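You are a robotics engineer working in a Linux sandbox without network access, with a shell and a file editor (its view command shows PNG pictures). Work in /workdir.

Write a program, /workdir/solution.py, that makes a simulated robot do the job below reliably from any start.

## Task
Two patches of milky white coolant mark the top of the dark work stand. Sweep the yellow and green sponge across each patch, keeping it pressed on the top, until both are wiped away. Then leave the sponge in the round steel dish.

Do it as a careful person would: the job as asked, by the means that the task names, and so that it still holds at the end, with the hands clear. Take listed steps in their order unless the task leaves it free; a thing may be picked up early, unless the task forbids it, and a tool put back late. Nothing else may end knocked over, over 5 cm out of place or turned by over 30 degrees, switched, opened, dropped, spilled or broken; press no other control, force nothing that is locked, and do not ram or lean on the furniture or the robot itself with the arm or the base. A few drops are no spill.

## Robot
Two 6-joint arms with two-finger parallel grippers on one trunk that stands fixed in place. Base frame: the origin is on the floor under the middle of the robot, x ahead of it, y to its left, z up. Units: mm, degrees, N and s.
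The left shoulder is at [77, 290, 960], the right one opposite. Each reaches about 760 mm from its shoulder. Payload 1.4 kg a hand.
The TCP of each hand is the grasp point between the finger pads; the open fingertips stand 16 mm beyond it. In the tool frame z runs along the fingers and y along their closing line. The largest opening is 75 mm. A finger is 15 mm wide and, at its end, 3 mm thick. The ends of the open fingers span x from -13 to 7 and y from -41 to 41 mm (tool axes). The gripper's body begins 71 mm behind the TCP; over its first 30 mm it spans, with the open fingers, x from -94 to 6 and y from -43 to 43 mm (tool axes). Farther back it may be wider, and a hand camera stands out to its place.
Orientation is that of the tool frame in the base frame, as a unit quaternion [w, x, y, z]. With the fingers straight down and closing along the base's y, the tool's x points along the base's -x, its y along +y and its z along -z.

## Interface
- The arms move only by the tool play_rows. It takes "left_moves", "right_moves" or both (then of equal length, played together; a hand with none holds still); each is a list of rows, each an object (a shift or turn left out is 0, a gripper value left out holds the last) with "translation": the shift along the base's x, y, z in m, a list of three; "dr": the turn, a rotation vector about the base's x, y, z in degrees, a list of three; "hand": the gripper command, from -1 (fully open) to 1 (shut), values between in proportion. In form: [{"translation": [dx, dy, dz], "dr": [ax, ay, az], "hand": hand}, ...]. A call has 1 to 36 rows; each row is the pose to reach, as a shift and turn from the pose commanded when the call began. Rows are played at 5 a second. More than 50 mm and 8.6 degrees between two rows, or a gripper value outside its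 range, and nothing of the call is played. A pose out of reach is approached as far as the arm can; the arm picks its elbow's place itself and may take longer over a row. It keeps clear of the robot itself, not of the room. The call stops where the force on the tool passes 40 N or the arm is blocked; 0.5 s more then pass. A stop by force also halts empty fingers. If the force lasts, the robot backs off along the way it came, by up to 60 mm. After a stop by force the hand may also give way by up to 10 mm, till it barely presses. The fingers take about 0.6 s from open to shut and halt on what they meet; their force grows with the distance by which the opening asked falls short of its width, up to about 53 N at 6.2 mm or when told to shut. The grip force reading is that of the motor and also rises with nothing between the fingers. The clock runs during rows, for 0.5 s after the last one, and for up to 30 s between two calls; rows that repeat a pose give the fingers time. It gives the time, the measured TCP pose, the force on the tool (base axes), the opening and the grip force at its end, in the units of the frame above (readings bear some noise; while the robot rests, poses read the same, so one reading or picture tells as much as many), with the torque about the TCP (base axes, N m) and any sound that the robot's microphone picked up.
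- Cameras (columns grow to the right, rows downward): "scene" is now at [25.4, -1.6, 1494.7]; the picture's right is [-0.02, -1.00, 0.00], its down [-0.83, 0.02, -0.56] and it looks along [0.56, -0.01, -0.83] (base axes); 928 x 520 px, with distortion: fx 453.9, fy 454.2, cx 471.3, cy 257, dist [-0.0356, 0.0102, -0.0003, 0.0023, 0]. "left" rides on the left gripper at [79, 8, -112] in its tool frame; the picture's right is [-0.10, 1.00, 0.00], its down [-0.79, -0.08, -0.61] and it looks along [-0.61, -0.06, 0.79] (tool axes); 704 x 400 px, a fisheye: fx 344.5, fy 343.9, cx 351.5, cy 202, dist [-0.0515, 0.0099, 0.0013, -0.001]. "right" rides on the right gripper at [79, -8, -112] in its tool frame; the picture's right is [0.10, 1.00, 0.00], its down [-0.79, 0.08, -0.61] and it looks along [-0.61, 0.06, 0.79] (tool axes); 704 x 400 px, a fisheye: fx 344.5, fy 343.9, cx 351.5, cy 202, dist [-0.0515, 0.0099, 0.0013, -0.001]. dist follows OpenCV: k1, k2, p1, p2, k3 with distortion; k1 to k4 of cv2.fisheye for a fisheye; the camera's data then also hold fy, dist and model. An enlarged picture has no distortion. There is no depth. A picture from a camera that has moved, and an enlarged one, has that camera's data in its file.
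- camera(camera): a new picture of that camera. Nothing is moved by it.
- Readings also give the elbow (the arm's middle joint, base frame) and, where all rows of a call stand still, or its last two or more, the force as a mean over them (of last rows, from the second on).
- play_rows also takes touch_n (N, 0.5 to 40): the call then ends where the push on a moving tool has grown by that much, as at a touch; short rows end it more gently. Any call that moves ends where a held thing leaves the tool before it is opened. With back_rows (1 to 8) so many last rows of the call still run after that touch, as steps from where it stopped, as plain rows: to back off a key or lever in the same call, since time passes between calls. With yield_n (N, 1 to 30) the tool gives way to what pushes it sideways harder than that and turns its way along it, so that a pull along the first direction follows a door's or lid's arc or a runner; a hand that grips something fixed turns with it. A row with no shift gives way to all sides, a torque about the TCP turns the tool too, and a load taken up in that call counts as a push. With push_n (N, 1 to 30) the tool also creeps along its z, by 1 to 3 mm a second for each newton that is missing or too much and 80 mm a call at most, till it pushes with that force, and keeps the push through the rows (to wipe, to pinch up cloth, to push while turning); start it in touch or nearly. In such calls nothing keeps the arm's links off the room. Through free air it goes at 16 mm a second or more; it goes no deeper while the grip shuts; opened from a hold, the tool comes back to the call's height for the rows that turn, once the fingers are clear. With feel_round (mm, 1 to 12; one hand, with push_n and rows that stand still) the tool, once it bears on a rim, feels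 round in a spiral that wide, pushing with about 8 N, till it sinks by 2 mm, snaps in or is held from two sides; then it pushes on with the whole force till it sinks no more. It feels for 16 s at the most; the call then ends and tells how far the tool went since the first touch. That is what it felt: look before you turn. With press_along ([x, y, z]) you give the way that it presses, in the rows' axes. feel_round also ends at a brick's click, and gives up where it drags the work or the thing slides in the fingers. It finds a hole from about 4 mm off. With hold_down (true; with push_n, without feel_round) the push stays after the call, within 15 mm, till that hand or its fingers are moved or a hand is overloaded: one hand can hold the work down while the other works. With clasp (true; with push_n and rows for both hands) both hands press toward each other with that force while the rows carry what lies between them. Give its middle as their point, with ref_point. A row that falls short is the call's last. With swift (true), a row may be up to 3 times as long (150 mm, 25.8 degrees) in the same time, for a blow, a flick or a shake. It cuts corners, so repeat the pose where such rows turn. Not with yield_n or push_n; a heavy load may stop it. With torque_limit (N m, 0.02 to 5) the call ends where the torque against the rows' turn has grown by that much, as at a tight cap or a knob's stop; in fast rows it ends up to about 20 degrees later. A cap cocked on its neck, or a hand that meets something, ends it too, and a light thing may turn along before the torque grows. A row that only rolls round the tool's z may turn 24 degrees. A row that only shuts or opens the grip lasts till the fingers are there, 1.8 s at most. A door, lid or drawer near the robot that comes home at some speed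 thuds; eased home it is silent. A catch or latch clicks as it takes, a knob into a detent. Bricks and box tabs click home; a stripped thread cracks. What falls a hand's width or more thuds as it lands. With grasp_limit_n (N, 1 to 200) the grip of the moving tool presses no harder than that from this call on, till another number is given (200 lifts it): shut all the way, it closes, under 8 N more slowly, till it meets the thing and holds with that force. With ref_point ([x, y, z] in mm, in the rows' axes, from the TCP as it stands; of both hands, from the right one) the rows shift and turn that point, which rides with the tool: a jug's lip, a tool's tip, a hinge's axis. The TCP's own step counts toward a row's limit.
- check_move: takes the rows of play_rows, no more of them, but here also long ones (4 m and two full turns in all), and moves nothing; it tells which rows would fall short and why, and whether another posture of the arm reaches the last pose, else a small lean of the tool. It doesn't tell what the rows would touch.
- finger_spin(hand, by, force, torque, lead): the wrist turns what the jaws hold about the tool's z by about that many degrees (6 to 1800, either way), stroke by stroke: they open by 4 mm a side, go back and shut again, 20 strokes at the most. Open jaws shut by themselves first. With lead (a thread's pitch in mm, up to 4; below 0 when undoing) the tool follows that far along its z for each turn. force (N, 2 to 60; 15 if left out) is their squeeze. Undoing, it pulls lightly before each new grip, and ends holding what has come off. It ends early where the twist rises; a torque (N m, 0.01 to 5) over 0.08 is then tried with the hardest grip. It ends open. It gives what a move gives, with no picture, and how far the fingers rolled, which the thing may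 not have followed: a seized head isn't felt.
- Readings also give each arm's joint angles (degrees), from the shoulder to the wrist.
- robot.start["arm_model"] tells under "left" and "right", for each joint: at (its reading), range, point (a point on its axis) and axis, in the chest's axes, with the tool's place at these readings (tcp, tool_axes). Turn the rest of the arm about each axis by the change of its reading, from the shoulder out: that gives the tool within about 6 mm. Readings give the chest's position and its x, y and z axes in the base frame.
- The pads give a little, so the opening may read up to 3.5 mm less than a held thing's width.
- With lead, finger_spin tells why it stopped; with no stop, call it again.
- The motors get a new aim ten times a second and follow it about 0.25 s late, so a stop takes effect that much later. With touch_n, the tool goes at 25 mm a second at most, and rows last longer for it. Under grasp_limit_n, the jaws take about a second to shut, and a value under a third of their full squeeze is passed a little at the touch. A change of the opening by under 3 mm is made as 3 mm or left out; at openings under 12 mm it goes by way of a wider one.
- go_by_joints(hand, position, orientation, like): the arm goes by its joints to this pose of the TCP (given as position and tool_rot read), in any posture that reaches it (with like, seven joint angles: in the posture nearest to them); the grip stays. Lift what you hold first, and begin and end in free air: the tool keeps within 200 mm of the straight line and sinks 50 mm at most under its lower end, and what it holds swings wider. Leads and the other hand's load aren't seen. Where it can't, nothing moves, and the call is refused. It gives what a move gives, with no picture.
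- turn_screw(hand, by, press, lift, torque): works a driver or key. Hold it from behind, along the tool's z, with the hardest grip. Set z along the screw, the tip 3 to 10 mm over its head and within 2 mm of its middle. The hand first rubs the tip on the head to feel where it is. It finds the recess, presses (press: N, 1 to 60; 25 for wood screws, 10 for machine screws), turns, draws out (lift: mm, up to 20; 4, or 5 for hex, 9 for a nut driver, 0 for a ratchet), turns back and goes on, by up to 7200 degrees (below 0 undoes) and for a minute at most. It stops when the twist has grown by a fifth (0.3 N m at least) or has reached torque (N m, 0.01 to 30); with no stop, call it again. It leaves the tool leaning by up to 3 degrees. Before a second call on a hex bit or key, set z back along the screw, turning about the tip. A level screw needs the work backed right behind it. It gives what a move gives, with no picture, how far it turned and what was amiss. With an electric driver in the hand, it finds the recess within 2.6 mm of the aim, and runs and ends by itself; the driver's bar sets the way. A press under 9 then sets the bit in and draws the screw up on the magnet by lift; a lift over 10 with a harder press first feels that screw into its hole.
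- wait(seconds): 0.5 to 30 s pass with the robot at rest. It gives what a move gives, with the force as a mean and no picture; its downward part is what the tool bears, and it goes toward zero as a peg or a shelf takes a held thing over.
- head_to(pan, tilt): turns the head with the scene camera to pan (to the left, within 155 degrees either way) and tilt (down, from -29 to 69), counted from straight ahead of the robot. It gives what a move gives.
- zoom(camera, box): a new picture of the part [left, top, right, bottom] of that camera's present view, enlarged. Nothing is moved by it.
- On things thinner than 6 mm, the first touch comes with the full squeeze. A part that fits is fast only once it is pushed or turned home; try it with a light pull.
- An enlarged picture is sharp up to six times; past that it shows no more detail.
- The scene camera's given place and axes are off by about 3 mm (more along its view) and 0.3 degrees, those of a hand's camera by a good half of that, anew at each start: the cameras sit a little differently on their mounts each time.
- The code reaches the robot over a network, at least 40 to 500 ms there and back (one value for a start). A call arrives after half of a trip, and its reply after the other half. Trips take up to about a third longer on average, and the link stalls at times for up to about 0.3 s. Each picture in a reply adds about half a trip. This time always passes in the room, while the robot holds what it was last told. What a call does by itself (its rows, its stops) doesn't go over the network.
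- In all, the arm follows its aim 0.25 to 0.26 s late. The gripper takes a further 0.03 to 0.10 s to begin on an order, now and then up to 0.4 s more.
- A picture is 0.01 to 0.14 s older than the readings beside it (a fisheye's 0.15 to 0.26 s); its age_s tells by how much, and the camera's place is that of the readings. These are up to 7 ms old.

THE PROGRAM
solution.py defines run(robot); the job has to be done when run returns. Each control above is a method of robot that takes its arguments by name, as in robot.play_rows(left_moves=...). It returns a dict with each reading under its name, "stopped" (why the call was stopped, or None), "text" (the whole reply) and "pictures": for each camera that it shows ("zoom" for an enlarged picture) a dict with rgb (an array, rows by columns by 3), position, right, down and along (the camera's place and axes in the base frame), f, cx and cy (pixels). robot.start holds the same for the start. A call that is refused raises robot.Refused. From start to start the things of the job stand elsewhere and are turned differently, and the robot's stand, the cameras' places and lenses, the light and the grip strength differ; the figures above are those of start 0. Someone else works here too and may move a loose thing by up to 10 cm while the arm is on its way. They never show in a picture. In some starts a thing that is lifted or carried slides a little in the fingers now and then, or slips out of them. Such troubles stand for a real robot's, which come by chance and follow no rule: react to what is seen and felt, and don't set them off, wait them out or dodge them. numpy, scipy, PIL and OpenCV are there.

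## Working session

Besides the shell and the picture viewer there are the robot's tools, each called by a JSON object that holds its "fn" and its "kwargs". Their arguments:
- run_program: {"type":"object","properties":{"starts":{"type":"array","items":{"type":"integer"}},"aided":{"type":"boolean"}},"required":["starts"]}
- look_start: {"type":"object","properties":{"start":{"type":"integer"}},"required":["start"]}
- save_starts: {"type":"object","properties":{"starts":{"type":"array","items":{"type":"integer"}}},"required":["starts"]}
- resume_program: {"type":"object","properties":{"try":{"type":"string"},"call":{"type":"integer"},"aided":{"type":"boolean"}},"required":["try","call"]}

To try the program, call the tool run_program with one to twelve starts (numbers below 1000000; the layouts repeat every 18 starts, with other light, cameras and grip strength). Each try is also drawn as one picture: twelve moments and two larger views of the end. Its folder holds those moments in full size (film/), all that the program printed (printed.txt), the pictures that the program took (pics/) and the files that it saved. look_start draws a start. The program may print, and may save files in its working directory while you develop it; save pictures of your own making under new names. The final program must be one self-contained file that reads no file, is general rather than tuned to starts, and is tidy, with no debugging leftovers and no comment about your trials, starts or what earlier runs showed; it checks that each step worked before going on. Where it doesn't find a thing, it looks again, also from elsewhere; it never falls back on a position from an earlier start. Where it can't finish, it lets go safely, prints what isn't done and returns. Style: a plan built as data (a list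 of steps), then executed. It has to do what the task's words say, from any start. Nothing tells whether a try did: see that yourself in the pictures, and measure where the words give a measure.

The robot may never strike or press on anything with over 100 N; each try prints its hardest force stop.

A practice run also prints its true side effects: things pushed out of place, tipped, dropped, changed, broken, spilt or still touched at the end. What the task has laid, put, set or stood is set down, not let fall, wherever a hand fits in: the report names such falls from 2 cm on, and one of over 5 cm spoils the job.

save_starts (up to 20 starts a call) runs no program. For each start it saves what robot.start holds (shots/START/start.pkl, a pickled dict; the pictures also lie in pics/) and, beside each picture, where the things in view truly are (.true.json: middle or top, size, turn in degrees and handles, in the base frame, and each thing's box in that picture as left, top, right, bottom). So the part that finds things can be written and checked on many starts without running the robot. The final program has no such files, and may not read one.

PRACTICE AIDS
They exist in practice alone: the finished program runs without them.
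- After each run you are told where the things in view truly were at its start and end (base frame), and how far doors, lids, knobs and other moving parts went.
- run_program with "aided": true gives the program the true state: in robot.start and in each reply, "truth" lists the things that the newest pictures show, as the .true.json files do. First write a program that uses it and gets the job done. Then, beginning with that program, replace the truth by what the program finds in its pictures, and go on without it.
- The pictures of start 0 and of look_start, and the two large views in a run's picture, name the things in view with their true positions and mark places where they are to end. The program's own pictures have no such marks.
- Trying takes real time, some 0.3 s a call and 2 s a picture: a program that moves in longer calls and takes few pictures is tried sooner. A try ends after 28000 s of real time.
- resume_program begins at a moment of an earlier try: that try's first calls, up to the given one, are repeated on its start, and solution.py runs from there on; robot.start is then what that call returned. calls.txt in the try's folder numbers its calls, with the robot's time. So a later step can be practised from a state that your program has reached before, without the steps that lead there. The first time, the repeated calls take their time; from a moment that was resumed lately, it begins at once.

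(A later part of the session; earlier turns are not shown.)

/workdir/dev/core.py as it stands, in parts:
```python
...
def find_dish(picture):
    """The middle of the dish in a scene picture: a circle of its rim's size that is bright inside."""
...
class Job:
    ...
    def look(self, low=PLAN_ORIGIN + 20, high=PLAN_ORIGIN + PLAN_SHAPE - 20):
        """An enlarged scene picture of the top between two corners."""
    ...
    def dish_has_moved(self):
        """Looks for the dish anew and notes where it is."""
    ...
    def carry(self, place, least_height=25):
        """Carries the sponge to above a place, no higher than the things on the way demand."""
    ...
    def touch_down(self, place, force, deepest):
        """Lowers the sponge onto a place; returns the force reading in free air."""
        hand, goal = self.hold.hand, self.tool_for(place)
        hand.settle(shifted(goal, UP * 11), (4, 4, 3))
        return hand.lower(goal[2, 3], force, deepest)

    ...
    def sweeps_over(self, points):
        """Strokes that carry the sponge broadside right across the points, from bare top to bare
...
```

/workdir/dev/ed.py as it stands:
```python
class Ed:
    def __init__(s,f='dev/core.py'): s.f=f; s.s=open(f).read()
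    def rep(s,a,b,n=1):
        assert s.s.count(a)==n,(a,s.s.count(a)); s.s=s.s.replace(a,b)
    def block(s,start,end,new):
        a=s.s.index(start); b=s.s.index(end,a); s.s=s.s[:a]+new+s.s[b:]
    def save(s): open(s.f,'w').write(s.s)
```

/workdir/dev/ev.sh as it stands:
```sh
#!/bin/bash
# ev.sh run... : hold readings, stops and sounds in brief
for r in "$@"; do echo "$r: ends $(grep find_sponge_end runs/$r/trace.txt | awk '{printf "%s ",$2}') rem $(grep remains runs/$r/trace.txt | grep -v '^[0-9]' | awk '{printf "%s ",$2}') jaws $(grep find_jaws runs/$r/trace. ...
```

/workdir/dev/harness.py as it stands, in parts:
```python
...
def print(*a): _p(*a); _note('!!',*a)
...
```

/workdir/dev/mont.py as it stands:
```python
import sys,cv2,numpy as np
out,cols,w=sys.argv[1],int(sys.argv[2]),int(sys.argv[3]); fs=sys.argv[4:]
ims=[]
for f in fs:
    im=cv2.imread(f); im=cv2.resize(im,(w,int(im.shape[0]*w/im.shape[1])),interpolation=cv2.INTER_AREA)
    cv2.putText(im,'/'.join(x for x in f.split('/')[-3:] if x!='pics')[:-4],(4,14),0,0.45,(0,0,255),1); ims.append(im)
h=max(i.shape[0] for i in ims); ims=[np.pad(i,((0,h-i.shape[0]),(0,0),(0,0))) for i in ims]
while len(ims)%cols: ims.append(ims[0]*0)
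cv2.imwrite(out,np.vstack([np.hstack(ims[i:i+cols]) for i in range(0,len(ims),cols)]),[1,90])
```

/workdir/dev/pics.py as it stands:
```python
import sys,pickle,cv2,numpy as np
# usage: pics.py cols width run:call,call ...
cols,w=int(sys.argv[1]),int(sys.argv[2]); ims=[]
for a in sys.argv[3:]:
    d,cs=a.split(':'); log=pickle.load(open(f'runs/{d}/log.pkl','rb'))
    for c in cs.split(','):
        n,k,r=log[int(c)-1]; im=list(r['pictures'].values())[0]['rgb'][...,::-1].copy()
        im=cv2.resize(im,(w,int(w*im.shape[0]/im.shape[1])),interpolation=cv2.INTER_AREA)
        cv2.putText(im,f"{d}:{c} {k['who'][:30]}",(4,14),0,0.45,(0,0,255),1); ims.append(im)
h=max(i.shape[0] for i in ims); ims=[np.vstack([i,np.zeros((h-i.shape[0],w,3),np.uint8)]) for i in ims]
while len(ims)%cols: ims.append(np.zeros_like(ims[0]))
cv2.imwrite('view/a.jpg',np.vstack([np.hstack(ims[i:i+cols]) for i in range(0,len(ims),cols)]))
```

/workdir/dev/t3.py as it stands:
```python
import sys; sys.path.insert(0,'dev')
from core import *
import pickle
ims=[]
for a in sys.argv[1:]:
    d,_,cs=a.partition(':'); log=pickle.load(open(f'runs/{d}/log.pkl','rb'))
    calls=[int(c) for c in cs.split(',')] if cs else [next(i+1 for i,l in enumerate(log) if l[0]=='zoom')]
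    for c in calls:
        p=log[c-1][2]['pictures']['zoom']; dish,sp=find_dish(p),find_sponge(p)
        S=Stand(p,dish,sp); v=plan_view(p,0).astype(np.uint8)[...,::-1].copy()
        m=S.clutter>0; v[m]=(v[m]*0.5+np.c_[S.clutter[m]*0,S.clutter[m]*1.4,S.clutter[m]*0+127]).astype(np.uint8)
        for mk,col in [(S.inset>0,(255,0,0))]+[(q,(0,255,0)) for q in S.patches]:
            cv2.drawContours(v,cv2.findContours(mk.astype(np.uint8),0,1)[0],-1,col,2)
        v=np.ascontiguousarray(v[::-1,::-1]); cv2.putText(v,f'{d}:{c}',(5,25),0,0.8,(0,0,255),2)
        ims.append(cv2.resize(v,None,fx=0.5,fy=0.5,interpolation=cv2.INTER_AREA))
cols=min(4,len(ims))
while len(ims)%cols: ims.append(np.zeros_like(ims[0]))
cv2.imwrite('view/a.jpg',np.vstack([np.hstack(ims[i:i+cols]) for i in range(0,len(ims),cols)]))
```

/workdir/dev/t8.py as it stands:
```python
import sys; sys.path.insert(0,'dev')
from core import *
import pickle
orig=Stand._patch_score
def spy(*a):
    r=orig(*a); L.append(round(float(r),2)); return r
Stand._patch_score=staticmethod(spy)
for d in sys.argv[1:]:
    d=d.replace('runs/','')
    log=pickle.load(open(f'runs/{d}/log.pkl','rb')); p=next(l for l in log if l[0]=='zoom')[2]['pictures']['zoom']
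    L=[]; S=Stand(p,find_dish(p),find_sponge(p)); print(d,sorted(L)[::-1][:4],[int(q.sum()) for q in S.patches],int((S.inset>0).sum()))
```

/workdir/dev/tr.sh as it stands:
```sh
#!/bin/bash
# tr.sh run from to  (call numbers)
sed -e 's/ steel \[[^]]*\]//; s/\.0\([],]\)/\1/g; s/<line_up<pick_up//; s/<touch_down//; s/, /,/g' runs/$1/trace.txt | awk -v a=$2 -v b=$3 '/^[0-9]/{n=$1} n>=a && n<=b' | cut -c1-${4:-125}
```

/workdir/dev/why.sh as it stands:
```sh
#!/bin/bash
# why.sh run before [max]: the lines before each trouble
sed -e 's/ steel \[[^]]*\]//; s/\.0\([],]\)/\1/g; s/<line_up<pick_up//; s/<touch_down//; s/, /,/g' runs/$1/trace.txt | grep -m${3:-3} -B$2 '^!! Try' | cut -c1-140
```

```bash
cd /workdir && dev/ev.sh 018_start{22,23,24,25,29,30,31,32}; grep -n "steel \[" runs/018_start29/trace.txt | sed 's/.*:\([0-9]*\) \([a-z_<]*\).*steel \(.*\)/\1 \2 \3/' | awk '{k=$3$4; if(k!=p)print; p=k}'; dev/tr.sh 018_start29 158 180 120 | grep -v lower
```

```text
018_start22: ends 88 79 77 77 78 82 78 76 87 76 76  rem 0 0  jaws 0.4 0.3 
018_start23: ends 95 85 84 85 86 87 87 87  rem 0 0  jaws -1.5 
018_start24: ends 89 81 81 81 81 82 81 81 95 85 85  rem 0 0  jaws -7.7 2.1 
018_start25: ends 92 85 84 90 86 87 82 82 87 80 80  rem 0 0  jaws -1.3 -6.1 
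018_start29: ends 94 83 83 88 83 84 82 81 80 77 76 68  rem 0 0  jaws -0.2 3.6 
018_start30: ends 91 83 82 85 85 87 88 80 93 89 82  rem 0 0  jaws -3.0 -0.2 
018_start31: ends 93 83 83 84 84 85 84 83 86 77 77  rem 0 0  jaws 2.4 -5.7 
018_start32: ends 78 82 74 76 78 81 77 73 90 83 79  rem 0 0  jaws 1.0 -6.9 
3 aim_head<survey<find_things [442.0, 103.0, 741.0]
125 sight<line_up<pick_up [478.0, 119.0, 741.0]
158 settle t212.3 l n2 [445.8,85.3,824.8] F[0.9,-1.1,2.7] g29.6/10.4 q[27,28,0,107,13,89,10] 
159 settle t213.3 l n2 [440.2,88.3,810.1] F[-1.5,-0.6,1.4] g29.6/9.7 q[27,30,0,108,13,88,10] 
160 look<dish_has_moved sponge[441,96,789]
    find_dish [472. 118.]
161 settle<lift<carry t214.3 l n1 [435.1,91.7,809.1] F[-0.1,-0.2,-3] g29.6/10.3 q[27,30,0,108,15,88,10] 
162 settle<lift<carry t215.3 l n2 [439,89.3,820] F[0.4,0.9,-2.1] g29.6/10.5 q[27,29,0,107,15,88,10] 
163 carry t216.3 l n2 [476,103.6,830.6] F[-7.2,2.3,-0.1] g29.6/10.5 q[23,32,0,99,19,87,6] 
164 check_hold<carry sponge[476,110,809]
    find_sponge_end 68
165 settle t217.4 l n2 [479.4,102.4,817.9] F[-0.3,-1.5,2.3] g29.6/9.9 q[23,34,0,99,17,87,6] 
166 settle t218.2 l n1 [476.9,103.4,812.9] F[1.9,-1.4,2.3] g29.6/10.0 q[23,34,0,100,16,87,6] 
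167 look<dish_has_moved sponge[477,109,792]
    find_dish [471. 117.]
168 settle<set_down t219.6 l n3 [477,104,786.9] F[0,-0.5,3.3] g29.6/9.9 q[23,38,0,101,12,87,6] 
176 grip<set_down t229.7 l n5 [476.5,104.2,764.9] F[-0.1,-0.2,0.5] g75.0/0.1 q[23,41,0,102,8,86,6] 
177 set_down t231.7 l n7 [446.8,121.6,824.5] F[4.4,-1.8,-0.9] g75.0/0.1 q[22,27,0,109,16,86,6] 
178 rise<park<survey<sponge_in_dish t232.7 l n2 [443.6,123.1,853.4] F[-0.4,0.3,-2.6] g75.0/0.1 q[22,24,0,106,23,86,5] 
179 park<survey<sponge_in_dish t235.1 l n9 [239.4,283.3,996.3] F[1.6,-1.7,0.1] g75.0/0.0 q[4,-14,0,112,77,90,4] 
180 look<survey<sponge_in_dish sponge[478,110,750]
    find_dish [472. 118.]
    find_sponge ([481,111.1],-22)
    find_sponge ([471.7,108.8],-22)
!! Done: both patches are wiped away and the sponge lies in the dish.
```

View /workdir/runs/018_start29/film.png

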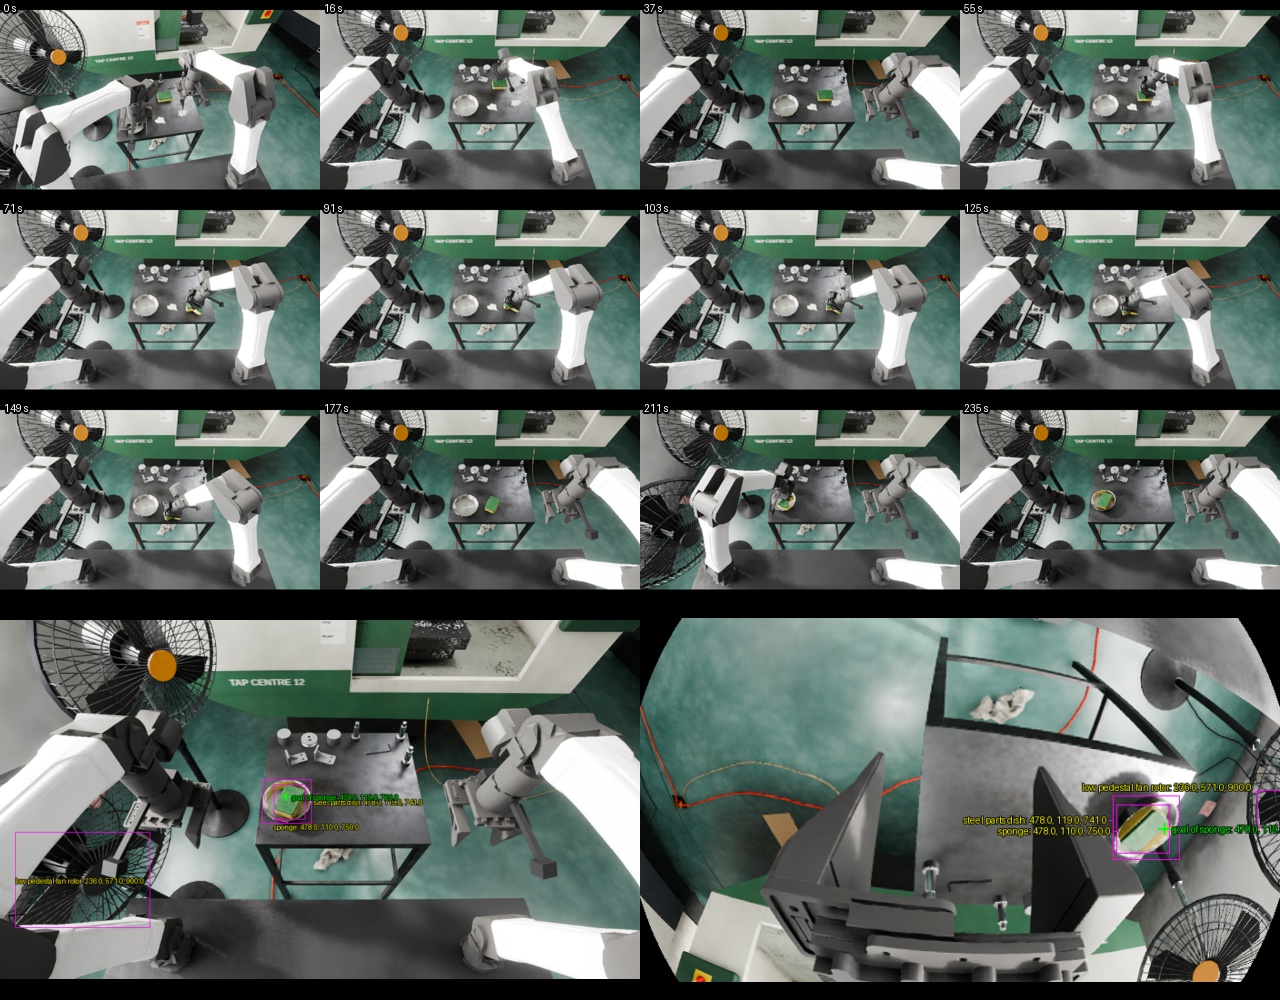

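```bash
cd /workdir && python - <<'EOF'
import sys; sys.path.insert(0,'dev')
from ed import Ed
e=Ed()
e.rep('''        """Looks for the dish anew and notes where it is."""
        dish = find_dish(self.look())
        if dish is None:
            return False
''','''        """Looks for the dish anew round where it was, and notes where it is."""
        dish = find_dish(self.look(self.dish - 200, self.dish + 200))
        if dish is None or np.linalg.norm(dish - self.dish) > 125:
            return False
''')
e.rep('''        for _ in range(3):
            lanes = self.sweeps_over(points)
            self.carry(lanes[0, 0])
            if not self.dish_has_moved():
                break
        hand = self.hold.hand
        unloaded = self.touch_down(lanes[0, 0], force=4.5, deepest=10)
''','''        hand = self.hold.hand
        self.dish_has_moved()
        for _ in range(3):
            lanes = self.sweeps_over(points)
            self.carry(lanes[0, 0])
            unloaded = self.touch_down(lanes[0, 0], force=4.5, deepest=10)
            if not self.dish_has_moved():
                break
''')
e.save()
EOF
cat dev/core.py dev/harness.py > solution.py && python -c "import solution"
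```

```text
(no output)
```

{"fn": "run_program", "kwargs": {"starts": [33,34,35,36,37,38,39,40,41,42,43,44], "aided": true}}

```text
start 33: the program ran to its end; ended at 228 s after 161 calls; force stops 0; side effects: none; picture: runs/019_start33/film.png
truly, at the start (base frame, mm): sponge middle [532.0, -87.0, 736.0]; steel parts dish middle [362.0, 161.0, 741.0], turned -109.0 degrees; cast angle bracket middle [569.0, 151.0, 742.0], turned -69.0 degrees; cast angle bracket middle [571.0, 51.0, 742.0], turned -108.0 degrees; stepped steel shaft middle [550.0, -228.0, 762.0], turned 120.0 degrees; round aluminium billet middle [655.0, 20.0, 740.0], turned -30.0 degrees; turned pulley middle [655.0, 110.0, 733.0], turned 0.0 degrees; dark work stand middle [475.0, 0.0, 360.0], turned -90.0 degrees; round aluminium billet middle [660.0, 200.0, 740.0], turned 30.0 degrees; stepped steel shaft middle [665.0, -60.0, 762.0], turned -60.0 degrees; hex key middle [615.0, -140.0, 722.0], turned -80.0 degrees
truly, at the end (base frame, mm): sponge middle [364.0, 153.0, 750.0]; steel parts dish middle [362.0, 161.0, 741.0], turned -109.0 degrees; low pedestal fan rotor middle [136.0, 621.0, 900.0], turned to 0.0 degrees (shut 0.0, open 360.0); stepped steel shaft middle [550.0, -228.0, 762.0], turned 120.0 degrees; cast angle bracket middle [569.0, 151.0, 742.0], turned -69.0 degrees
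truly, parts that move: low pedestal fan rotor turns from 0 (shut) to 360 (open) degrees: 0 at the start, 0 to 0 on the way, 0 at the end
Done: both patches are wiped away and the sponge lies in the dish.

start 34: the program ran to its end; ended at 171 s after 115 calls; force stops 0; side effects: none; picture: runs/019_start34/film.png
truly, at the start (base frame, mm): sponge middle [566.0, -104.0, 736.0]; steel parts dish middle [400.0, 102.0, 741.0], turned 170.0 degrees; cast angle bracket middle [619.0, 101.0, 742.0], turned -69.0 degrees; cast angle bracket middle [621.0, 1.0, 742.0], turned -108.0 degrees; dark work stand middle [525.0, -50.0, 360.0], turned -90.0 degrees; turned pulley middle [705.0, 60.0, 733.0], turned 0.0 degrees; stepped steel shaft middle [600.0, -278.0, 762.0], turned 120.0 degrees; round aluminium billet middle [705.0, -30.0, 740.0], turned -30.0 degrees
truly, at the end (base frame, mm): sponge middle [398.0, 110.0, 750.0]; steel parts dish middle [400.0, 102.0, 741.0], turned 170.0 degrees; low pedestal fan rotor middle [186.0, 571.0, 900.0], turned to 0.0 degrees (shut 0.0, open 360.0); stepped steel shaft middle [600.0, -278.0, 762.0], turned 120.0 degrees
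truly, parts that move: low pedestal fan rotor turns from 0 (shut) to 360 (open) degrees: 0 at the start, 0 to 0 on the way, 0 at the end
Done: both patches are wiped away and the sponge lies in the dish.

start 35: the program ran to its end; ended at 184 s after 126 calls; force stops 0; side effects: none; picture: runs/019_start35/film.png
truly, at the start (base frame, mm): sponge middle [472.0, -42.0, 736.0]; steel parts dish middle [368.0, 124.0, 741.0], turned 173.0 degrees; stepped steel shaft middle [550.0, -278.0, 762.0], turned 120.0 degrees; cast angle bracket middle [569.0, 101.0, 742.0], turned -69.0 degrees; cast angle bracket middle [571.0, 1.0, 742.0], turned -108.0 degrees; hex key middle [615.0, -190.0, 722.0], turned -80.0 degrees; round aluminium billet middle [660.0, 150.0, 740.0], turned 30.0 degrees; turned pulley middle [655.0, 60.0, 733.0], turned 0.0 degrees; stepped steel shaft middle [665.0, -275.0, 762.0], turned -90.0 degrees; round aluminium billet middle [655.0, -30.0, 740.0], turned -30.0 degrees; stepped steel shaft middle [665.0, -110.0, 762.0], turned -60.0 degrees; dark work stand middle [475.0, -50.0, 360.0], turned -90.0 degrees
truly, at the end (base frame, mm): sponge middle [380.0, 106.0, 762.0]; steel parts dish middle [368.0, 124.0, 741.0], turned 173.0 degrees; low pedestal fan rotor middle [136.0, 571.0, 900.0], turned to 0.0 degrees (shut 0.0, open 360.0); stepped steel shaft middle [550.0, -278.0, 762.0], turned 120.0 degrees
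truly, parts that move: low pedestal fan rotor turns from 0 (shut) to 360 (open) degrees: 0 at the start, 0 to 0 on the way, 0 at the end
Trying to leave the sponge in the dish: the sponge does not lie in the dish.
Trying to leave the sponge in the dish: the sponge lies out of reach.
Trying to leave the sponge in the dish: the sponge lies out of reach.
Trying to leave the sponge in the dish: the sponge lies out of reach.
Trying to leave the sponge in the dish: the sponge lies out of reach.
Trying to leave the sponge in the dish: the sponge lies out of reach.
Trying to leave the sponge in the dish: the sponge lies out of reach.
Trying to leave the sponge in the dish: the sponge lies out of reach.
Not done: leave the sponge in the dish.

start 36: the program ran to its end; ended at 235 s after 181 calls; force stops 0; side effects: none; picture: runs/019_start36/film.png
truly, at the start (base frame, mm): sponge middle [568.0, -64.0, 736.0]; steel parts dish middle [442.0, 139.0, 741.0], turned -174.0 degrees; stepped steel shaft middle [650.0, -228.0, 762.0], turned 120.0 degrees; cast angle bracket middle [669.0, 151.0, 742.0], turned -69.0 degrees; cast angle bracket middle [671.0, 51.0, 742.0], turned -108.0 degrees; hex key middle [715.0, -140.0, 722.0], turned -80.0 degrees; round aluminium billet middle [760.0, 200.0, 740.0], turned 30.0 degrees; dark work stand middle [575.0, 0.0, 360.0], turned -90.0 degrees; stepped steel shaft middle [765.0, -225.0, 762.0], turned -90.0 degrees; turned pulley middle [755.0, 110.0, 733.0], turned 0.0 degrees; stepped steel shaft middle [765.0, -60.0, 762.0], turned -60.0 degrees; round aluminium billet middle [755.0, 20.0, 740.0], turned -30.0 degrees
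truly, at the end (base frame, mm): sponge middle [449.0, 136.0, 750.0]; steel parts dish middle [442.0, 139.0, 741.0], turned -174.0 degrees; low pedestal fan rotor middle [236.0, 621.0, 900.0], turned to 0.0 degrees (shut 0.0, open 360.0)
truly, parts that move: low pedestal fan rotor turns from 0 (shut) to 360 (open) degrees: 0 at the start, 0 to 0 on the way, 0 at the end
Done: both patches are wiped away and the sponge lies in the dish.

start 37: the program ran to its end; ended at 223 s after 158 calls; force stops 0; side effects: none; picture: runs/019_start37/film.png
truly, at the start (base frame, mm): sponge middle [573.0, -130.0, 736.0]; steel parts dish middle [468.0, 204.0, 741.0], turned 5.0 degrees; cast angle bracket middle [619.0, 151.0, 742.0], turned -69.0 degrees; cast angle bracket middle [621.0, 51.0, 742.0], turned -108.0 degrees; dark work stand middle [525.0, 0.0, 360.0], turned -90.0 degrees; turned pulley middle [705.0, 110.0, 733.0], turned 0.0 degrees; round aluminium billet middle [705.0, 20.0, 740.0], turned -30.0 degrees
truly, at the end (base frame, mm): sponge middle [474.0, 200.0, 750.0]; steel parts dish middle [468.0, 204.0, 741.0], turned 5.0 degrees; low pedestal fan rotor middle [186.0, 621.0, 900.0], turned to 0.0 degrees (shut 0.0, open 360.0); stepped steel shaft middle [600.0, -228.0, 762.0], turned 120.0 degrees
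truly, parts that move: low pedestal fan rotor turns from 0 (shut) to 360 (open) degrees: 0 at the start, 0 to 0 on the way, 0 at the end
Done: both patches are wiped away and the sponge lies in the dish.

start 38: the program ran to its end; ended at 271 s after 163 calls; force stops 0; side effects: none; picture: runs/019_start38/film.png
truly, at the start (base frame, mm): sponge middle [511.0, -129.0, 736.0]; steel parts dish middle [428.0, 165.0, 741.0], turned -109.0 degrees; stepped steel shaft middle [550.0, -228.0, 762.0], turned 120.0 degrees; hex key middle [615.0, -140.0, 722.0], turned -80.0 degrees; cast angle bracket middle [569.0, 151.0, 742.0], turned -69.0 degrees; cast angle bracket middle [571.0, 51.0, 742.0], turned -108.0 degrees; stepped steel shaft middle [665.0, -225.0, 762.0], turned -90.0 degrees; stepped steel shaft middle [665.0, -60.0, 762.0], turned -60.0 degrees; round aluminium billet middle [655.0, 20.0, 740.0], turned -30.0 degrees; dark work stand middle [475.0, 0.0, 360.0], turned -90.0 degrees; turned pulley middle [655.0, 110.0, 733.0], turned 0.0 degrees; round aluminium billet middle [660.0, 200.0, 740.0], turned 30.0 degrees
truly, at the end (base frame, mm): sponge middle [433.0, 167.0, 750.0]; steel parts dish middle [428.0, 165.0, 741.0], turned -109.0 degrees; low pedestal fan rotor middle [136.0, 621.0, 900.0], turned to 0.0 degrees (shut 0.0, open 360.0); stepped steel shaft middle [550.0, -228.0, 762.0], turned 120.0 degrees; cast angle bracket middle [569.0, 151.0, 742.0], turned -69.0 degrees
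truly, parts that move: low pedestal fan rotor turns from 0 (shut) to 360 (open) degrees: 0 at the start, 0 to 0 on the way, 0 at the end
Done: both patches are wiped away and the sponge lies in the dish.

start 39: the program ran to its end; ended at 242 s after 174 calls; force stops 0; side effects: none; picture: runs/019_start39/film.png
truly, at the start (base frame, mm): sponge middle [542.0, -72.0, 736.0]; steel parts dish middle [464.0, 178.0, 741.0], turned -124.0 degrees; cast angle bracket middle [619.0, 151.0, 742.0], turned -69.0 degrees; cast angle bracket middle [621.0, 51.0, 742.0], turned -108.0 degrees; round aluminium billet middle [710.0, 200.0, 740.0], turned 30.0 degrees; turned pulley middle [705.0, 110.0, 733.0], turned 0.0 degrees; stepped steel shaft middle [600.0, -228.0, 762.0], turned 120.0 degrees; dark work stand middle [525.0, 0.0, 360.0], turned -90.0 degrees; round aluminium billet middle [705.0, 20.0, 740.0], turned -30.0 degrees
truly, at the end (base frame, mm): sponge middle [469.0, 172.0, 750.0]; steel parts dish middle [464.0, 178.0, 741.0], turned -124.0 degrees; low pedestal fan rotor middle [186.0, 621.0, 900.0], turned to 0.0 degrees (shut 0.0, open 360.0); stepped steel shaft middle [600.0, -228.0, 762.0], turned 120.0 degrees
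truly, parts that move: low pedestal fan rotor turns from 0 (shut) to 360 (open) degrees: 0 at the start, 0 to 0 on the way, 0 at the end
Done: both patches are wiped away and the sponge lies in the dish.

start 40: the program ran to its end; ended at 321 s after 217 calls; force stops 0; side effects: none; picture: runs/019_start40/film.png
truly, at the start (base frame, mm): sponge middle [618.0, -48.0, 736.0]; steel parts dish middle [438.0, 152.0, 741.0], turned -10.0 degrees; stepped steel shaft middle [650.0, -228.0, 762.0], turned 120.0 degrees; cast angle bracket middle [669.0, 151.0, 742.0], turned -69.0 degrees; cast angle bracket middle [671.0, 51.0, 742.0], turned -108.0 degrees; hex key middle [715.0, -140.0, 722.0], turned -80.0 degrees; dark work stand middle [575.0, 0.0, 360.0], turned -90.0 degrees; turned pulley middle [755.0, 110.0, 733.0], turned 0.0 degrees; stepped steel shaft middle [765.0, -225.0, 762.0], turned -90.0 degrees; round aluminium billet middle [760.0, 200.0, 740.0], turned 30.0 degrees; round aluminium billet middle [755.0, 20.0, 740.0], turned -30.0 degrees; stepped steel shaft middle [765.0, -60.0, 762.0], turned -60.0 degrees
truly, at the end (base frame, mm): sponge middle [442.0, 146.0, 750.0]; steel parts dish middle [438.0, 152.0, 741.0], turned -10.0 degrees; low pedestal fan rotor middle [236.0, 621.0, 900.0], turned to 0.0 degrees (shut 0.0, open 360.0)
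truly, parts that move: low pedestal fan rotor turns from 0 (shut) to 360 (open) degrees: 0 at the start, 0 to 0 on the way, 0 at the end
Done: both patches are wiped away and the sponge lies in the dish.

start 41: the program ran to its end; ended at 182 s after 114 calls; force stops 0; side effects: none; picture: runs/019_start41/film.png
truly, at the start (base frame, mm): sponge middle [475.0, -3.0, 736.0]; steel parts dish middle [322.0, 158.0, 741.0], turned 67.0 degrees; stepped steel shaft middle [550.0, -228.0, 762.0], turned 120.0 degrees; cast angle bracket middle [569.0, 151.0, 742.0], turned -69.0 degrees; cast angle bracket middle [571.0, 51.0, 742.0], turned -108.0 degrees; hex key middle [615.0, -140.0, 722.0], turned -80.0 degrees; stepped steel shaft middle [665.0, -60.0, 762.0], turned -60.0 degrees; dark work stand middle [475.0, 0.0, 360.0], turned -90.0 degrees; stepped steel shaft middle [665.0, -225.0, 762.0], turned -90.0 degrees; turned pulley middle [655.0, 110.0, 733.0], turned 0.0 degrees; round aluminium billet middle [660.0, 200.0, 740.0], turned 30.0 degrees; round aluminium billet middle [655.0, 20.0, 740.0], turned -30.0 degrees
truly, at the end (base frame, mm): sponge middle [323.0, 157.0, 750.0]; steel parts dish middle [322.0, 158.0, 741.0], turned 67.0 degrees; low pedestal fan rotor middle [136.0, 621.0, 900.0], turned to 0.0 degrees (shut 0.0, open 360.0); stepped steel shaft middle [550.0, -228.0, 762.0], turned 120.0 degrees; cast angle bracket middle [569.0, 151.0, 742.0], turned -69.0 degrees
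truly, parts that move: low pedestal fan rotor turns from 0 (shut) to 360 (open) degrees: 0 at the start, 0 to 0 on the way, 0 at the end
Done: both patches are wiped away and the sponge lies in the dish.

start 42: the program ran to its end; ended at 264 s after 176 calls; force stops 0; side effects: none; picture: runs/019_start42/film.png
truly, at the start (base frame, mm): sponge middle [515.0, -31.0, 736.0]; steel parts dish middle [414.0, 200.0, 741.0], turned -166.0 degrees; cast angle bracket middle [569.0, 201.0, 742.0], turned -69.0 degrees; cast angle bracket middle [571.0, 101.0, 742.0], turned -108.0 degrees; turned pulley middle [655.0, 160.0, 733.0], turned 0.0 degrees; stepped steel shaft middle [550.0, -178.0, 762.0], turned 120.0 degrees; round aluminium billet middle [655.0, 70.0, 740.0], turned -30.0 degrees; dark work stand middle [475.0, 50.0, 360.0], turned -90.0 degrees; round aluminium billet middle [660.0, 250.0, 740.0], turned 30.0 degrees; stepped steel shaft middle [665.0, -10.0, 762.0], turned -60.0 degrees; hex key middle [615.0, -90.0, 722.0], turned -80.0 degrees; stepped steel shaft middle [665.0, -175.0, 762.0], turned -90.0 degrees
truly, at the end (base frame, mm): sponge middle [417.0, 195.0, 750.0]; steel parts dish middle [414.0, 200.0, 741.0], turned -166.0 degrees; stepped steel shaft middle [550.0, -178.0, 762.0], turned 120.0 degrees; low pedestal fan rotor middle [136.0, 671.0, 900.0], turned to 0.0 degrees (shut 0.0, open 360.0); cast angle bracket middle [569.0, 201.0, 742.0], turned -69.0 degrees
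truly, parts that move: low pedestal fan rotor turns from 0 (shut) to 360 (open) degrees: 0 at the start, 0 to 0 on the way, 0 at the end
Done: both patches are wiped away and the sponge lies in the dish.

start 43: the program ran to its end; ended at 30 s after 34 calls; force stops 0; side effects: crew sponge was laid on the spill, not wiped over it; picture: runs/019_start43/film.png
truly, at the start (base frame, mm): sponge middle [558.0, -28.0, 736.0]; steel parts dish middle [426.0, 194.0, 741.0], turned 176.0 degrees; stepped steel shaft middle [600.0, -178.0, 762.0], turned 120.0 degrees; hex key middle [665.0, -90.0, 722.0], turned -80.0 degrees; cast angle bracket middle [621.0, 101.0, 742.0], turned -108.0 degrees; cast angle bracket middle [619.0, 201.0, 742.0], turned -69.0 degrees; stepped steel shaft middle [715.0, -175.0, 762.0], turned -90.0 degrees; dark work stand middle [525.0, 50.0, 360.0], turned -90.0 degrees; stepped steel shaft middle [715.0, -10.0, 762.0], turned -60.0 degrees
truly, at the end (base frame, mm): sponge middle [558.0, -28.0, 736.0]; steel parts dish middle [426.0, 194.0, 741.0], turned 176.0 degrees; low pedestal fan rotor middle [186.0, 671.0, 900.0], turned to 0.0 degrees (shut 0.0, open 360.0); stepped steel shaft middle [600.0, -178.0, 762.0], turned 120.0 degrees
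truly, parts that move: low pedestal fan rotor turns from 0 (shut) to 360 (open) degrees: 0 at the start, 0 to 0 on the way, 0 at the end
Trying to find the patches, the sponge and the dish: a patch was not found from any view.
Trying to find the patches, the sponge and the dish: a patch was not found from any view.
Not done: find the patches, the sponge and the dish; wipe both patches away; leave the sponge in the dish.

start 44: the program ran to its end; ended at 295 s after 264 calls; force stops 0; side effects: crew sponge is still touched; crew sponge was dropped, not set down; picture: runs/019_start44/film.png
truly, at the start (base frame, mm): sponge middle [512.0, 11.0, 736.0]; steel parts dish middle [400.0, 232.0, 741.0], turned 38.0 degrees; cast angle bracket middle [619.0, 201.0, 742.0], turned -69.0 degrees; cast angle bracket middle [621.0, 101.0, 742.0], turned -108.0 degrees; dark work stand middle [525.0, 50.0, 360.0], turned -90.0 degrees; round aluminium billet middle [710.0, 250.0, 740.0], turned 30.0 degrees; turned pulley middle [705.0, 160.0, 733.0], turned 0.0 degrees; round aluminium billet middle [705.0, 70.0, 740.0], turned -30.0 degrees; stepped steel shaft middle [600.0, -178.0, 762.0], turned 120.0 degrees
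truly, at the end (base frame, mm): sponge middle [151.0, -116.0, 62.0]; steel parts dish middle [400.0, 232.0, 741.0], turned 38.0 degrees; low pedestal fan rotor middle [186.0, 671.0, 900.0], turned to 0.0 degrees (shut 0.0, open 360.0)
truly, parts that move: low pedestal fan rotor turns from 0 (shut) to 360 (open) degrees: 0 at the start, 0 to 0 on the way, 0 at the end
Trying to leave the sponge in the dish: the sponge was not found from any view.
Trying to leave the sponge in the dish: the sponge was not found from any view.
Trying to leave the sponge in the dish: the sponge was not found from any view.
Trying to leave the sponge in the dish: the sponge was not found from any view.
Trying to leave the sponge in the dish: the sponge was not found from any view.
Trying to leave the sponge in the dish: the sponge was not found from any view.
Trying to leave the sponge in the dish: the sponge was not found from any view.
Trying to leave the sponge in the dish: the sponge was not found from any view.
Not done: leave the sponge in the dish.
```

```bash
cd /workdir && dev/ev.sh 019_start{33,34,35,36,37,38,39,40,41,42,44} | cut -c1-130; echo; grep -n -m1 '!!' runs/019_start44/trace.txt; dev/why.sh 019_start44 46 1 | grep -v "find_dish\|find_sponge (" | cut -c1-125
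```

```text
019_start33: ends 95 87 85 88 87 87 82 87 83 75 74  rem 0 0  jaws 2.0 -1.2 
019_start34: ends 92 85 83 87 86 87 90 87  rem 0 0  jaws -0.6 
019_start35: ends 83 74 75 76 76 77 76 76  rem 0 0  jaws -3.1 
019_start36: ends 82 78 80 79 79 79 77 76 89 80 80  rem 0 0  jaws -1.7 4.5 
019_start37: ends 99 87 85 85 85 86 87 84 80 71 71  rem 0 0  jaws 2.6 3.0 
59 wipe stopped in row 9 (right hand): the held thing left the tool; the commanded pose is now the measured one
63 wipe stopped in row 17 (right hand): the held thing left the tool; the commanded pose is now the measured one
019_start38: ends 99 89 89 93 93 96 95 95 88 75 74  rem 0 0  jaws 0.0 4.5 
019_start39: ends 91 84 81 83 82 84 80 81 85 76 73  rem 0 0  jaws -6.2 -4.3 
019_start40: ends 88 80 79 79 80 80 79 80 80 79 78 82 75 73  rem 0 55 0 0  jaws -0.7 -1.0 
019_start41: ends 90 81 81 80 81 82 81 82  rem 0 0  jaws -5.0 
019_start42: ends 90 83 82 83 84 85 87 84 83 75 72  rem 0 0  jaws -4.3 -0.8 
019_start44: ends 88 80 76 80 80 81 80 79  rem 0 0  jaws 1.5 

189:!! Trying to leave the sponge in the dish: the sponge was not found from any view.
118 relax<lift<wipe t172.4 r n2 [443,57.1,744.9] F[-6.3,-5.3,8.6] g31.0/11.4 q[40,55,0,78,20,71,-36] 
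119 settle<lift<wipe t173.7 r n3 [442.9,55,751.5] F[3,2.5,-1.2] g31.0/9.8 q[40,55,0,78,22,72,-36] 
120 settle<lift<wipe t174.8 r n2 [437.7,49.4,762.5] F[0.5,1.3,-2.6] g30.7/9.0 q[40,53,0,78,25,72,-37] 
121 check_hold<wipe sponge[434,37,744]
    find_sponge_end 81
122 settle<lift<carry<show_patches t176.6 r n2 [437.5,49.3,775.4] F[-0.6,-1,-1.8] g30.7/9.2 q[40,52,0,77,27,72,-37] 
123 carry<show_patches t178.1 r n4 [498.8,38.2,789.8] F[-9.7,-5.4,0.6] g30.7/9.1 q[35,59,0,60,36,73,-37] 
124 check_hold<carry<show_patches sponge[495,28,772]
    find_sponge_end 80
125 look<note_remains sponge[495,28,772]
    remains 0
    remains 0
126 carry t183.3 r n16 [418.9,10.3,765.1] F[0.4,0.5,-1.7] g30.7/9.5 q[44,48,0,85,30,111,56] 
127 check_hold<carry sponge[415,8,747]
    find_sponge_end 79
128 settle<set_down t184.4 r n1 [420.3,12.1,765.5] F[-0.6,-1.1,1.2] g30.7/9.3 q[44,48,0,85,30,112,56] 
129 settle<set_down t185.3 r n1 [419.9,11,762.3] F[3.2,2.4,-1.2] g30.7/9.2 q[44,48,0,86,28,112,56] 
130 lower<set_down t186.6 r n3 [420.1,11.4,761.8] F[1.4,1.5,0.4] g30.7/9.4 q[44,48,0,87,28,112,56] 
131 lower<set_down t187.8 r n3 [420.5,11.8,761.8] F[-1.7,-2.5,1.3] g30.7/8.9 q[44,48,0,87,28,112,56] 
132 lower<set_down t189.1 r n3 [421,11.9,760.5] F[-1.5,-0.5,1.4] g30.7/9.1 q[44,48,0,87,28,112,56] 
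133 lower<set_down t190.4 r n3 [421.1,12.5,757.4] F[-0.7,-0.4,1.5] g30.7/9.4 q[44,49,0,87,27,112,56] 
134 lower<set_down t191.6 r n3 [421.4,13,756.2] F[-1.2,-0.9,3.2] g30.7/10.0 q[44,49,0,87,27,112,56] 
135 grip<set_down t193.5 r n5 [421.1,13.2,753.1] F[-1.7,-3.3,1.4] g74.9/0.0 q[44,49,0,86,27,112,56] 
136 set_down t195.6 r n7 [387.1,19.2,809.8] F[3.1,3.6,-1.2] g74.9/0.1 q[48,40,0,89,36,113,60] 
137 rise<park<survey t196.6 r n2 [385.8,16.6,852] F[-0.7,-1.5,-1.7] g74.9/0.1 q[47,37,0,84,45,112,59] 
138 park<survey t199.5 r n11 [239.5,-285.7,997.7] F[0.9,0.7,-1.5] g74.9/0.1 q[4,-14,0,112,77,90,4] 
139 look<survey sponge[221,-323,284]
    find_sponge None
140 aim_head<survey sponge[151,-116,62]
141 aim_head<survey sponge[151,-116,62]
142 look<survey sponge[151,-116,62]
    find_sponge None
143 park<survey t202.8 l n2 [241.1,320.4,1000] F[3,-0.8,2] g74.9/0.0 q[-5,-14,0,111,77,89,-5] 
144 park<survey t203.9 r n2 [238.8,-320.1,997.7] F[1.6,1.2,0.1] g74.9/0.0 q[-5,-14,0,112,77,89,-5] 
145 aim_head<survey sponge[151,-116,62]
146 aim_head<survey sponge[151,-116,62]
147 look<survey sponge[151,-116,62]
    find_sponge None
148 aim_head<survey sponge[151,-116,62]
149 aim_head<survey sponge[151,-116,62]
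150 look<survey sponge[151,-116,62]
    find_sponge None
!! Trying to leave the sponge in the dish: the sponge was not found from any view.
```

```bash
cd /workdir && ls runs/019_start44/film | head -20; python dev/pics.py 3 470 019_start44:121,124,127; python - <<'EOF'
import pickle,numpy as np
log=pickle.load(open('/workdir/runs/019_start44/log.pkl','rb'))
for c in (126,135,136,137,138):
    r=log[c-1][2]; print(c,[t for t in r.get('truth') or [] if t['name']=='sponge'], r['right_tool_rot'],r['right_ft_torque']); 
print(log[137][2]['text'][-400:])
for c in (56,60,100,121,124,127):
    print(c,[{k:v for k,v in t.items() if k not in('box',)} for t in log[c-1][2].get('truth') or [] if t['name']=='sponge'])
EOF
```

```text
00_0s.png
01_31s.png
02_81s.png
03_114s.png
04_178s.png
05_212s.png
06_236s.png
07_254s.png
08_266s.png
09_274s.png
10_286s.png
11_295s.png
126 [{'name': 'sponge', 'centre': [415.0, 8.0, 747.0], 'corners': [[463.0, 26.0, 738.0], [385.0, 52.0, 737.0], [364.0, -9.0, 734.0], [442.0, -35.0, 736.0]], 'top_z': 767.0}] [0.225, 0.125, 0.966, -0.022] [0.0, -0.03, 0.07]
135 [{'name': 'sponge', 'centre': [419.0, 12.0, 736.0], 'corners': [[471.0, 26.0, 723.0], [386.0, 54.0, 737.0], [367.0, -3.0, 723.0], [452.0, -31.0, 723.0]], 'top_z': 752.0}] [0.235, 0.129, 0.963, -0.016] [-0.02, 0.02, 0.01]
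136 [{'name': 'sponge', 'centre': [382.0, 26.0, 781.0], 'corners': [[437.0, 29.0, 771.0], [362.0, 77.0, 782.0], [328.0, 23.0, 790.0], [403.0, -26.0, 779.0]], 'top_z': 808.0}] [0.23, 0.125, 0.965, -0.019] [0.05, -0.01, 0.03]
137 [{'name': 'sponge', 'centre': [383.0, 21.0, 824.0], 'corners': [[437.0, 29.0, 813.0], [358.0, 70.0, 823.0], [329.0, 13.0, 835.0], [408.0, -28.0, 826.0]], 'top_z': 849.0}] [0.225, 0.123, 0.966, -0.026] [0.03, -0.02, 0.02]
138 [{'name': 'sponge', 'centre': [220.0, -298.0, 752.0], 'corners': [[274.0, -282.0, 753.0], [185.0, -259.0, 771.0], [167.0, -312.0, 751.0], [256.0, -336.0, 732.0]], 'top_z': 793.0}] [0.039, 0.002, 0.999, -0.002] [-0.07, -0.05, -0.09]
act_force: [0.9, 0.7, -1.5]
right_ft_torque: [-0.07, -0.05, -0.09]
right_finger_gap: 74.9
right_grip_force: 0.1
right_joint angles: [4.0, -14.5, 0.0, 112.6, 77.5, 90.5, 4.2]
right_elbow: [14.0, -302.9, 1216.2]
right joints allow a turn about the tool's z of: [120.0, -130.0]
chest position: [0.0, 0.1, 960.0]
chest axes: [[1.0, 0.0, 0.0], [0.0, 1.0, 0.0], [0.0, 0.0, 1.0]]
head pan, tilt: [0.0, 57.9]
56 [{'name': 'sponge', 'centre': [450.0, -31.0, 736.0], 'corners': [[492.0, -65.0, 723.0], [467.0, 21.0, 723.0], [409.0, 4.0, 749.0], [434.0, -82.0, 737.0]], 'top_z': 752.0}]
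60 [{'name': 'sponge', 'centre': [451.0, -30.0, 737.0], 'corners': [[493.0, -63.0, 724.0], [469.0, 18.0, 726.0], [410.0, -1.0, 727.0], [432.0, -80.0, 725.0]], 'top_z': 754.0}]
100 [{'name': 'sponge', 'centre': [441.0, 37.0, 738.0], 'corners': [[481.0, 68.0, 728.0], [419.0, 83.0, 729.0], [400.0, 3.0, 726.0], [462.0, -12.0, 726.0]], 'top_z': 756.0}]
121 [{'name': 'sponge', 'centre': [434.0, 37.0, 744.0], 'corners': [[474.0, 68.0, 733.0], [411.0, 82.0, 735.0], [393.0, 3.0, 733.0], [455.0, -12.0, 730.0]], 'top_z': 764.0}]
124 [{'name': 'sponge', 'centre': [495.0, 28.0, 772.0], 'corners': [[537.0, 56.0, 763.0], [476.0, 75.0, 763.0], [451.0, -2.0, 760.0], [512.0, -22.0, 759.0]], 'top_z': 792.0}]
127 [{'name': 'sponge', 'centre': [415.0, 8.0, 747.0], 'corners': [[463.0, 26.0, 738.0], [385.0, 52.0, 737.0], [364.0, -9.0, 734.0], [442.0, -35.0, 736.0]], 'top_z': 767.0}]
```

View /workdir/view/a.jpg

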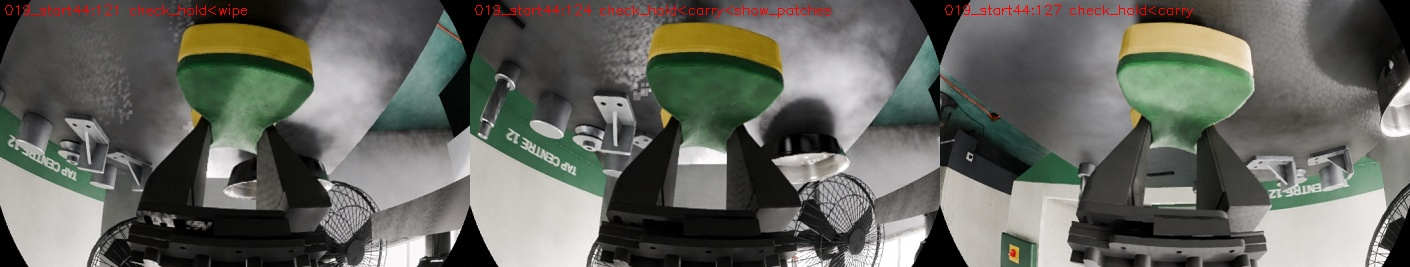

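```bash
cd /workdir && dev/tr.sh 019_start35 94 114 112 | grep -v "find_sponge_end\|remains"; python - <<'EOF'
import pickle,numpy as np
log=pickle.load(open('/workdir/runs/019_start35/log.pkl','rb'))
print([(c,[t['centre'] for t in log[c-1][2].get('truth') or [] if t['name']=='sponge']) for c in range(98,113)])
EOF
cat >> dev/t8.py <<'EOF'
EOF
python dev/t8.py 019_start43 | cut -c1-300; python dev/t3.py 019_start43 019_start35:$(grep -m1 'look<survey<sponge_in_dish' runs/019_start35/trace.txt | cut -d' ' -f1); cp view/a.jpg view/b.jpg; python dev/pics.py 2 360 019_start40:$(grep -m1 'look<note_remains' runs/019_start40/trace.txt | cut -d' ' -f1) 019_start43:5; python dev/mont.py view/c.jpg 2 720 view/b.jpg view/a.jpg
```

```text
94 settle<lift<carry t149.7 r n2 [460.1,8.2,812.3] F[-2.5,-2.1,-1.8] g29.2/10.9 q[35,46,0,79,31,73,-36] 
95 carry t152.0 r n8 [366.2,128,824.3] F[-5,-6.6,0.1] g29.2/11.2 q[53,48,0,74,31,82,-15] 
96 check_hold<carry sponge[371,119,805]
97 settle t153.3 r n2 [368.1,130.4,807.3] F[-1.1,-1.2,1.9] g29.2/11.1 q[53,50,0,74,29,83,-14] 
98 settle t154.2 r n1 [366.6,129,800.5] F[-4.1,-4.7,1.8] g29.2/11.3 q[53,50,0,74,28,83,-14] 
99 look<dish_has_moved sponge[372,120,782]
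    find_dish None
100 settle<set_down t155.9 r n3 [365.7,129,777.3] F[2.2,2.4,1.6] g29.2/10.9 q[53,53,0,75,25,83,-14] 
101 lower<set_down t157.2 r n3 [365.7,128.9,773.2] F[0.5,0.1,1.9] g29.2/11.3 q[53,53,0,76,24,83,-14] 
102 lower<set_down t158.5 r n3 [366.3,129.6,773] F[1.2,0.7,1.6] g29.2/11.2 q[53,53,0,76,23,83,-14] 
103 lower<set_down t159.8 r n3 [366.5,130.4,771.7] F[0.4,0.5,1.8] g29.2/11.1 q[53,53,0,76,23,83,-14] 
104 lower<set_down t161.1 r n3 [366.7,130.6,770] F[-0.7,-1.9,3.1] g29.2/11.4 q[53,53,0,76,23,83,-14] 
105 lower<set_down t162.4 r n3 [366.9,131,768.8] F[0.4,-0.6,3.3] g29.2/11.2 q[53,53,0,76,22,83,-14] 
106 lower<set_down t163.7 r n3 [367.3,131.6,767.6] F[-1.2,-1.6,3.5] g29.2/11.6 q[53,54,0,76,22,83,-14] 
107 lower<set_down t165.0 r n3 [367.3,132.1,766.7] F[0.2,-1.1,5.4] g29.3/11.9 q[53,54,0,76,21,83,-14] 
108 grip<set_down t167.6 r n5 [368.4,132.2,768.9] F[1.2,1.4,0.9] g74.9/0.1 q[53,53,0,76,22,83,-14] 
109 set_down t169.8 r n7 [350.1,97.4,810.5] F[4.6,7.7,-1.6] g74.9/0.1 q[52,42,0,86,25,82,-15] 
110 rise<park<survey<sponge_in_dish t170.9 r n2 [348.1,95.4,848] F[-0.6,0.1,-3.5] g74.9/0.1 q[52,39,0,81,34,82,-
111 park<survey<sponge_in_dish t174.9 r n16 [240.6,-285.7,996.1] F[-0.4,1.6,-2] g74.9/0.0 q[4,-13,0,112,77,90,4]
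112 look<survey<sponge_in_dish sponge[380,106,762]
    find_dish [369. 122.]
    find_sponge ([390.2,110.4],59)
    find_sponge ([382.9,108],59)
!! Trying to leave the sponge in the dish: the sponge does not lie in the dish.
113 look<survey<sponge_in_dish sponge[380,106,762]
    find_dish [369. 122.]
    find_sponge ([390.2,110.4],59)
    find_sponge ([382.9,108.1],59)
114 look<survey sponge[380,106,762]
    find_dish [369. 122.]
    find_sponge ([390.4,110.3],58)
    find_sponge ([382.9,108.1],59)
!! Trying to leave the sponge in the dish: the sponge lies out of reach.
[(98, [[372.0, 120.0, 782.0]]), (99, [[372.0, 120.0, 782.0]]), (100, [[371.0, 119.0, 758.0]]), (101, [[371.0, 119.0, 754.0]]), (102, [[372.0, 120.0, 754.0]]), (103, [[372.0, 120.0, 753.0]]), (104, [[372.0, 121.0, 753.0]]), (105, [[373.0, 121.0, 752.0]]), (106, [[373.0, 121.0, 752.0]]), (107, [[373.0, 122.0, 751.0]]), (108, [[374.0, 122.0, 750.0]]), (109, [[372.0, 105.0, 770.0]]), (110, [[380.0, 106.0, 762.0]]), (111, [[380.0, 106.0, 762.0]]), (112, [[380.0, 106.0, 762.0]])]
019_start43 [1.07, 0.85, 0.68, 0.56] [2554] 235797
```

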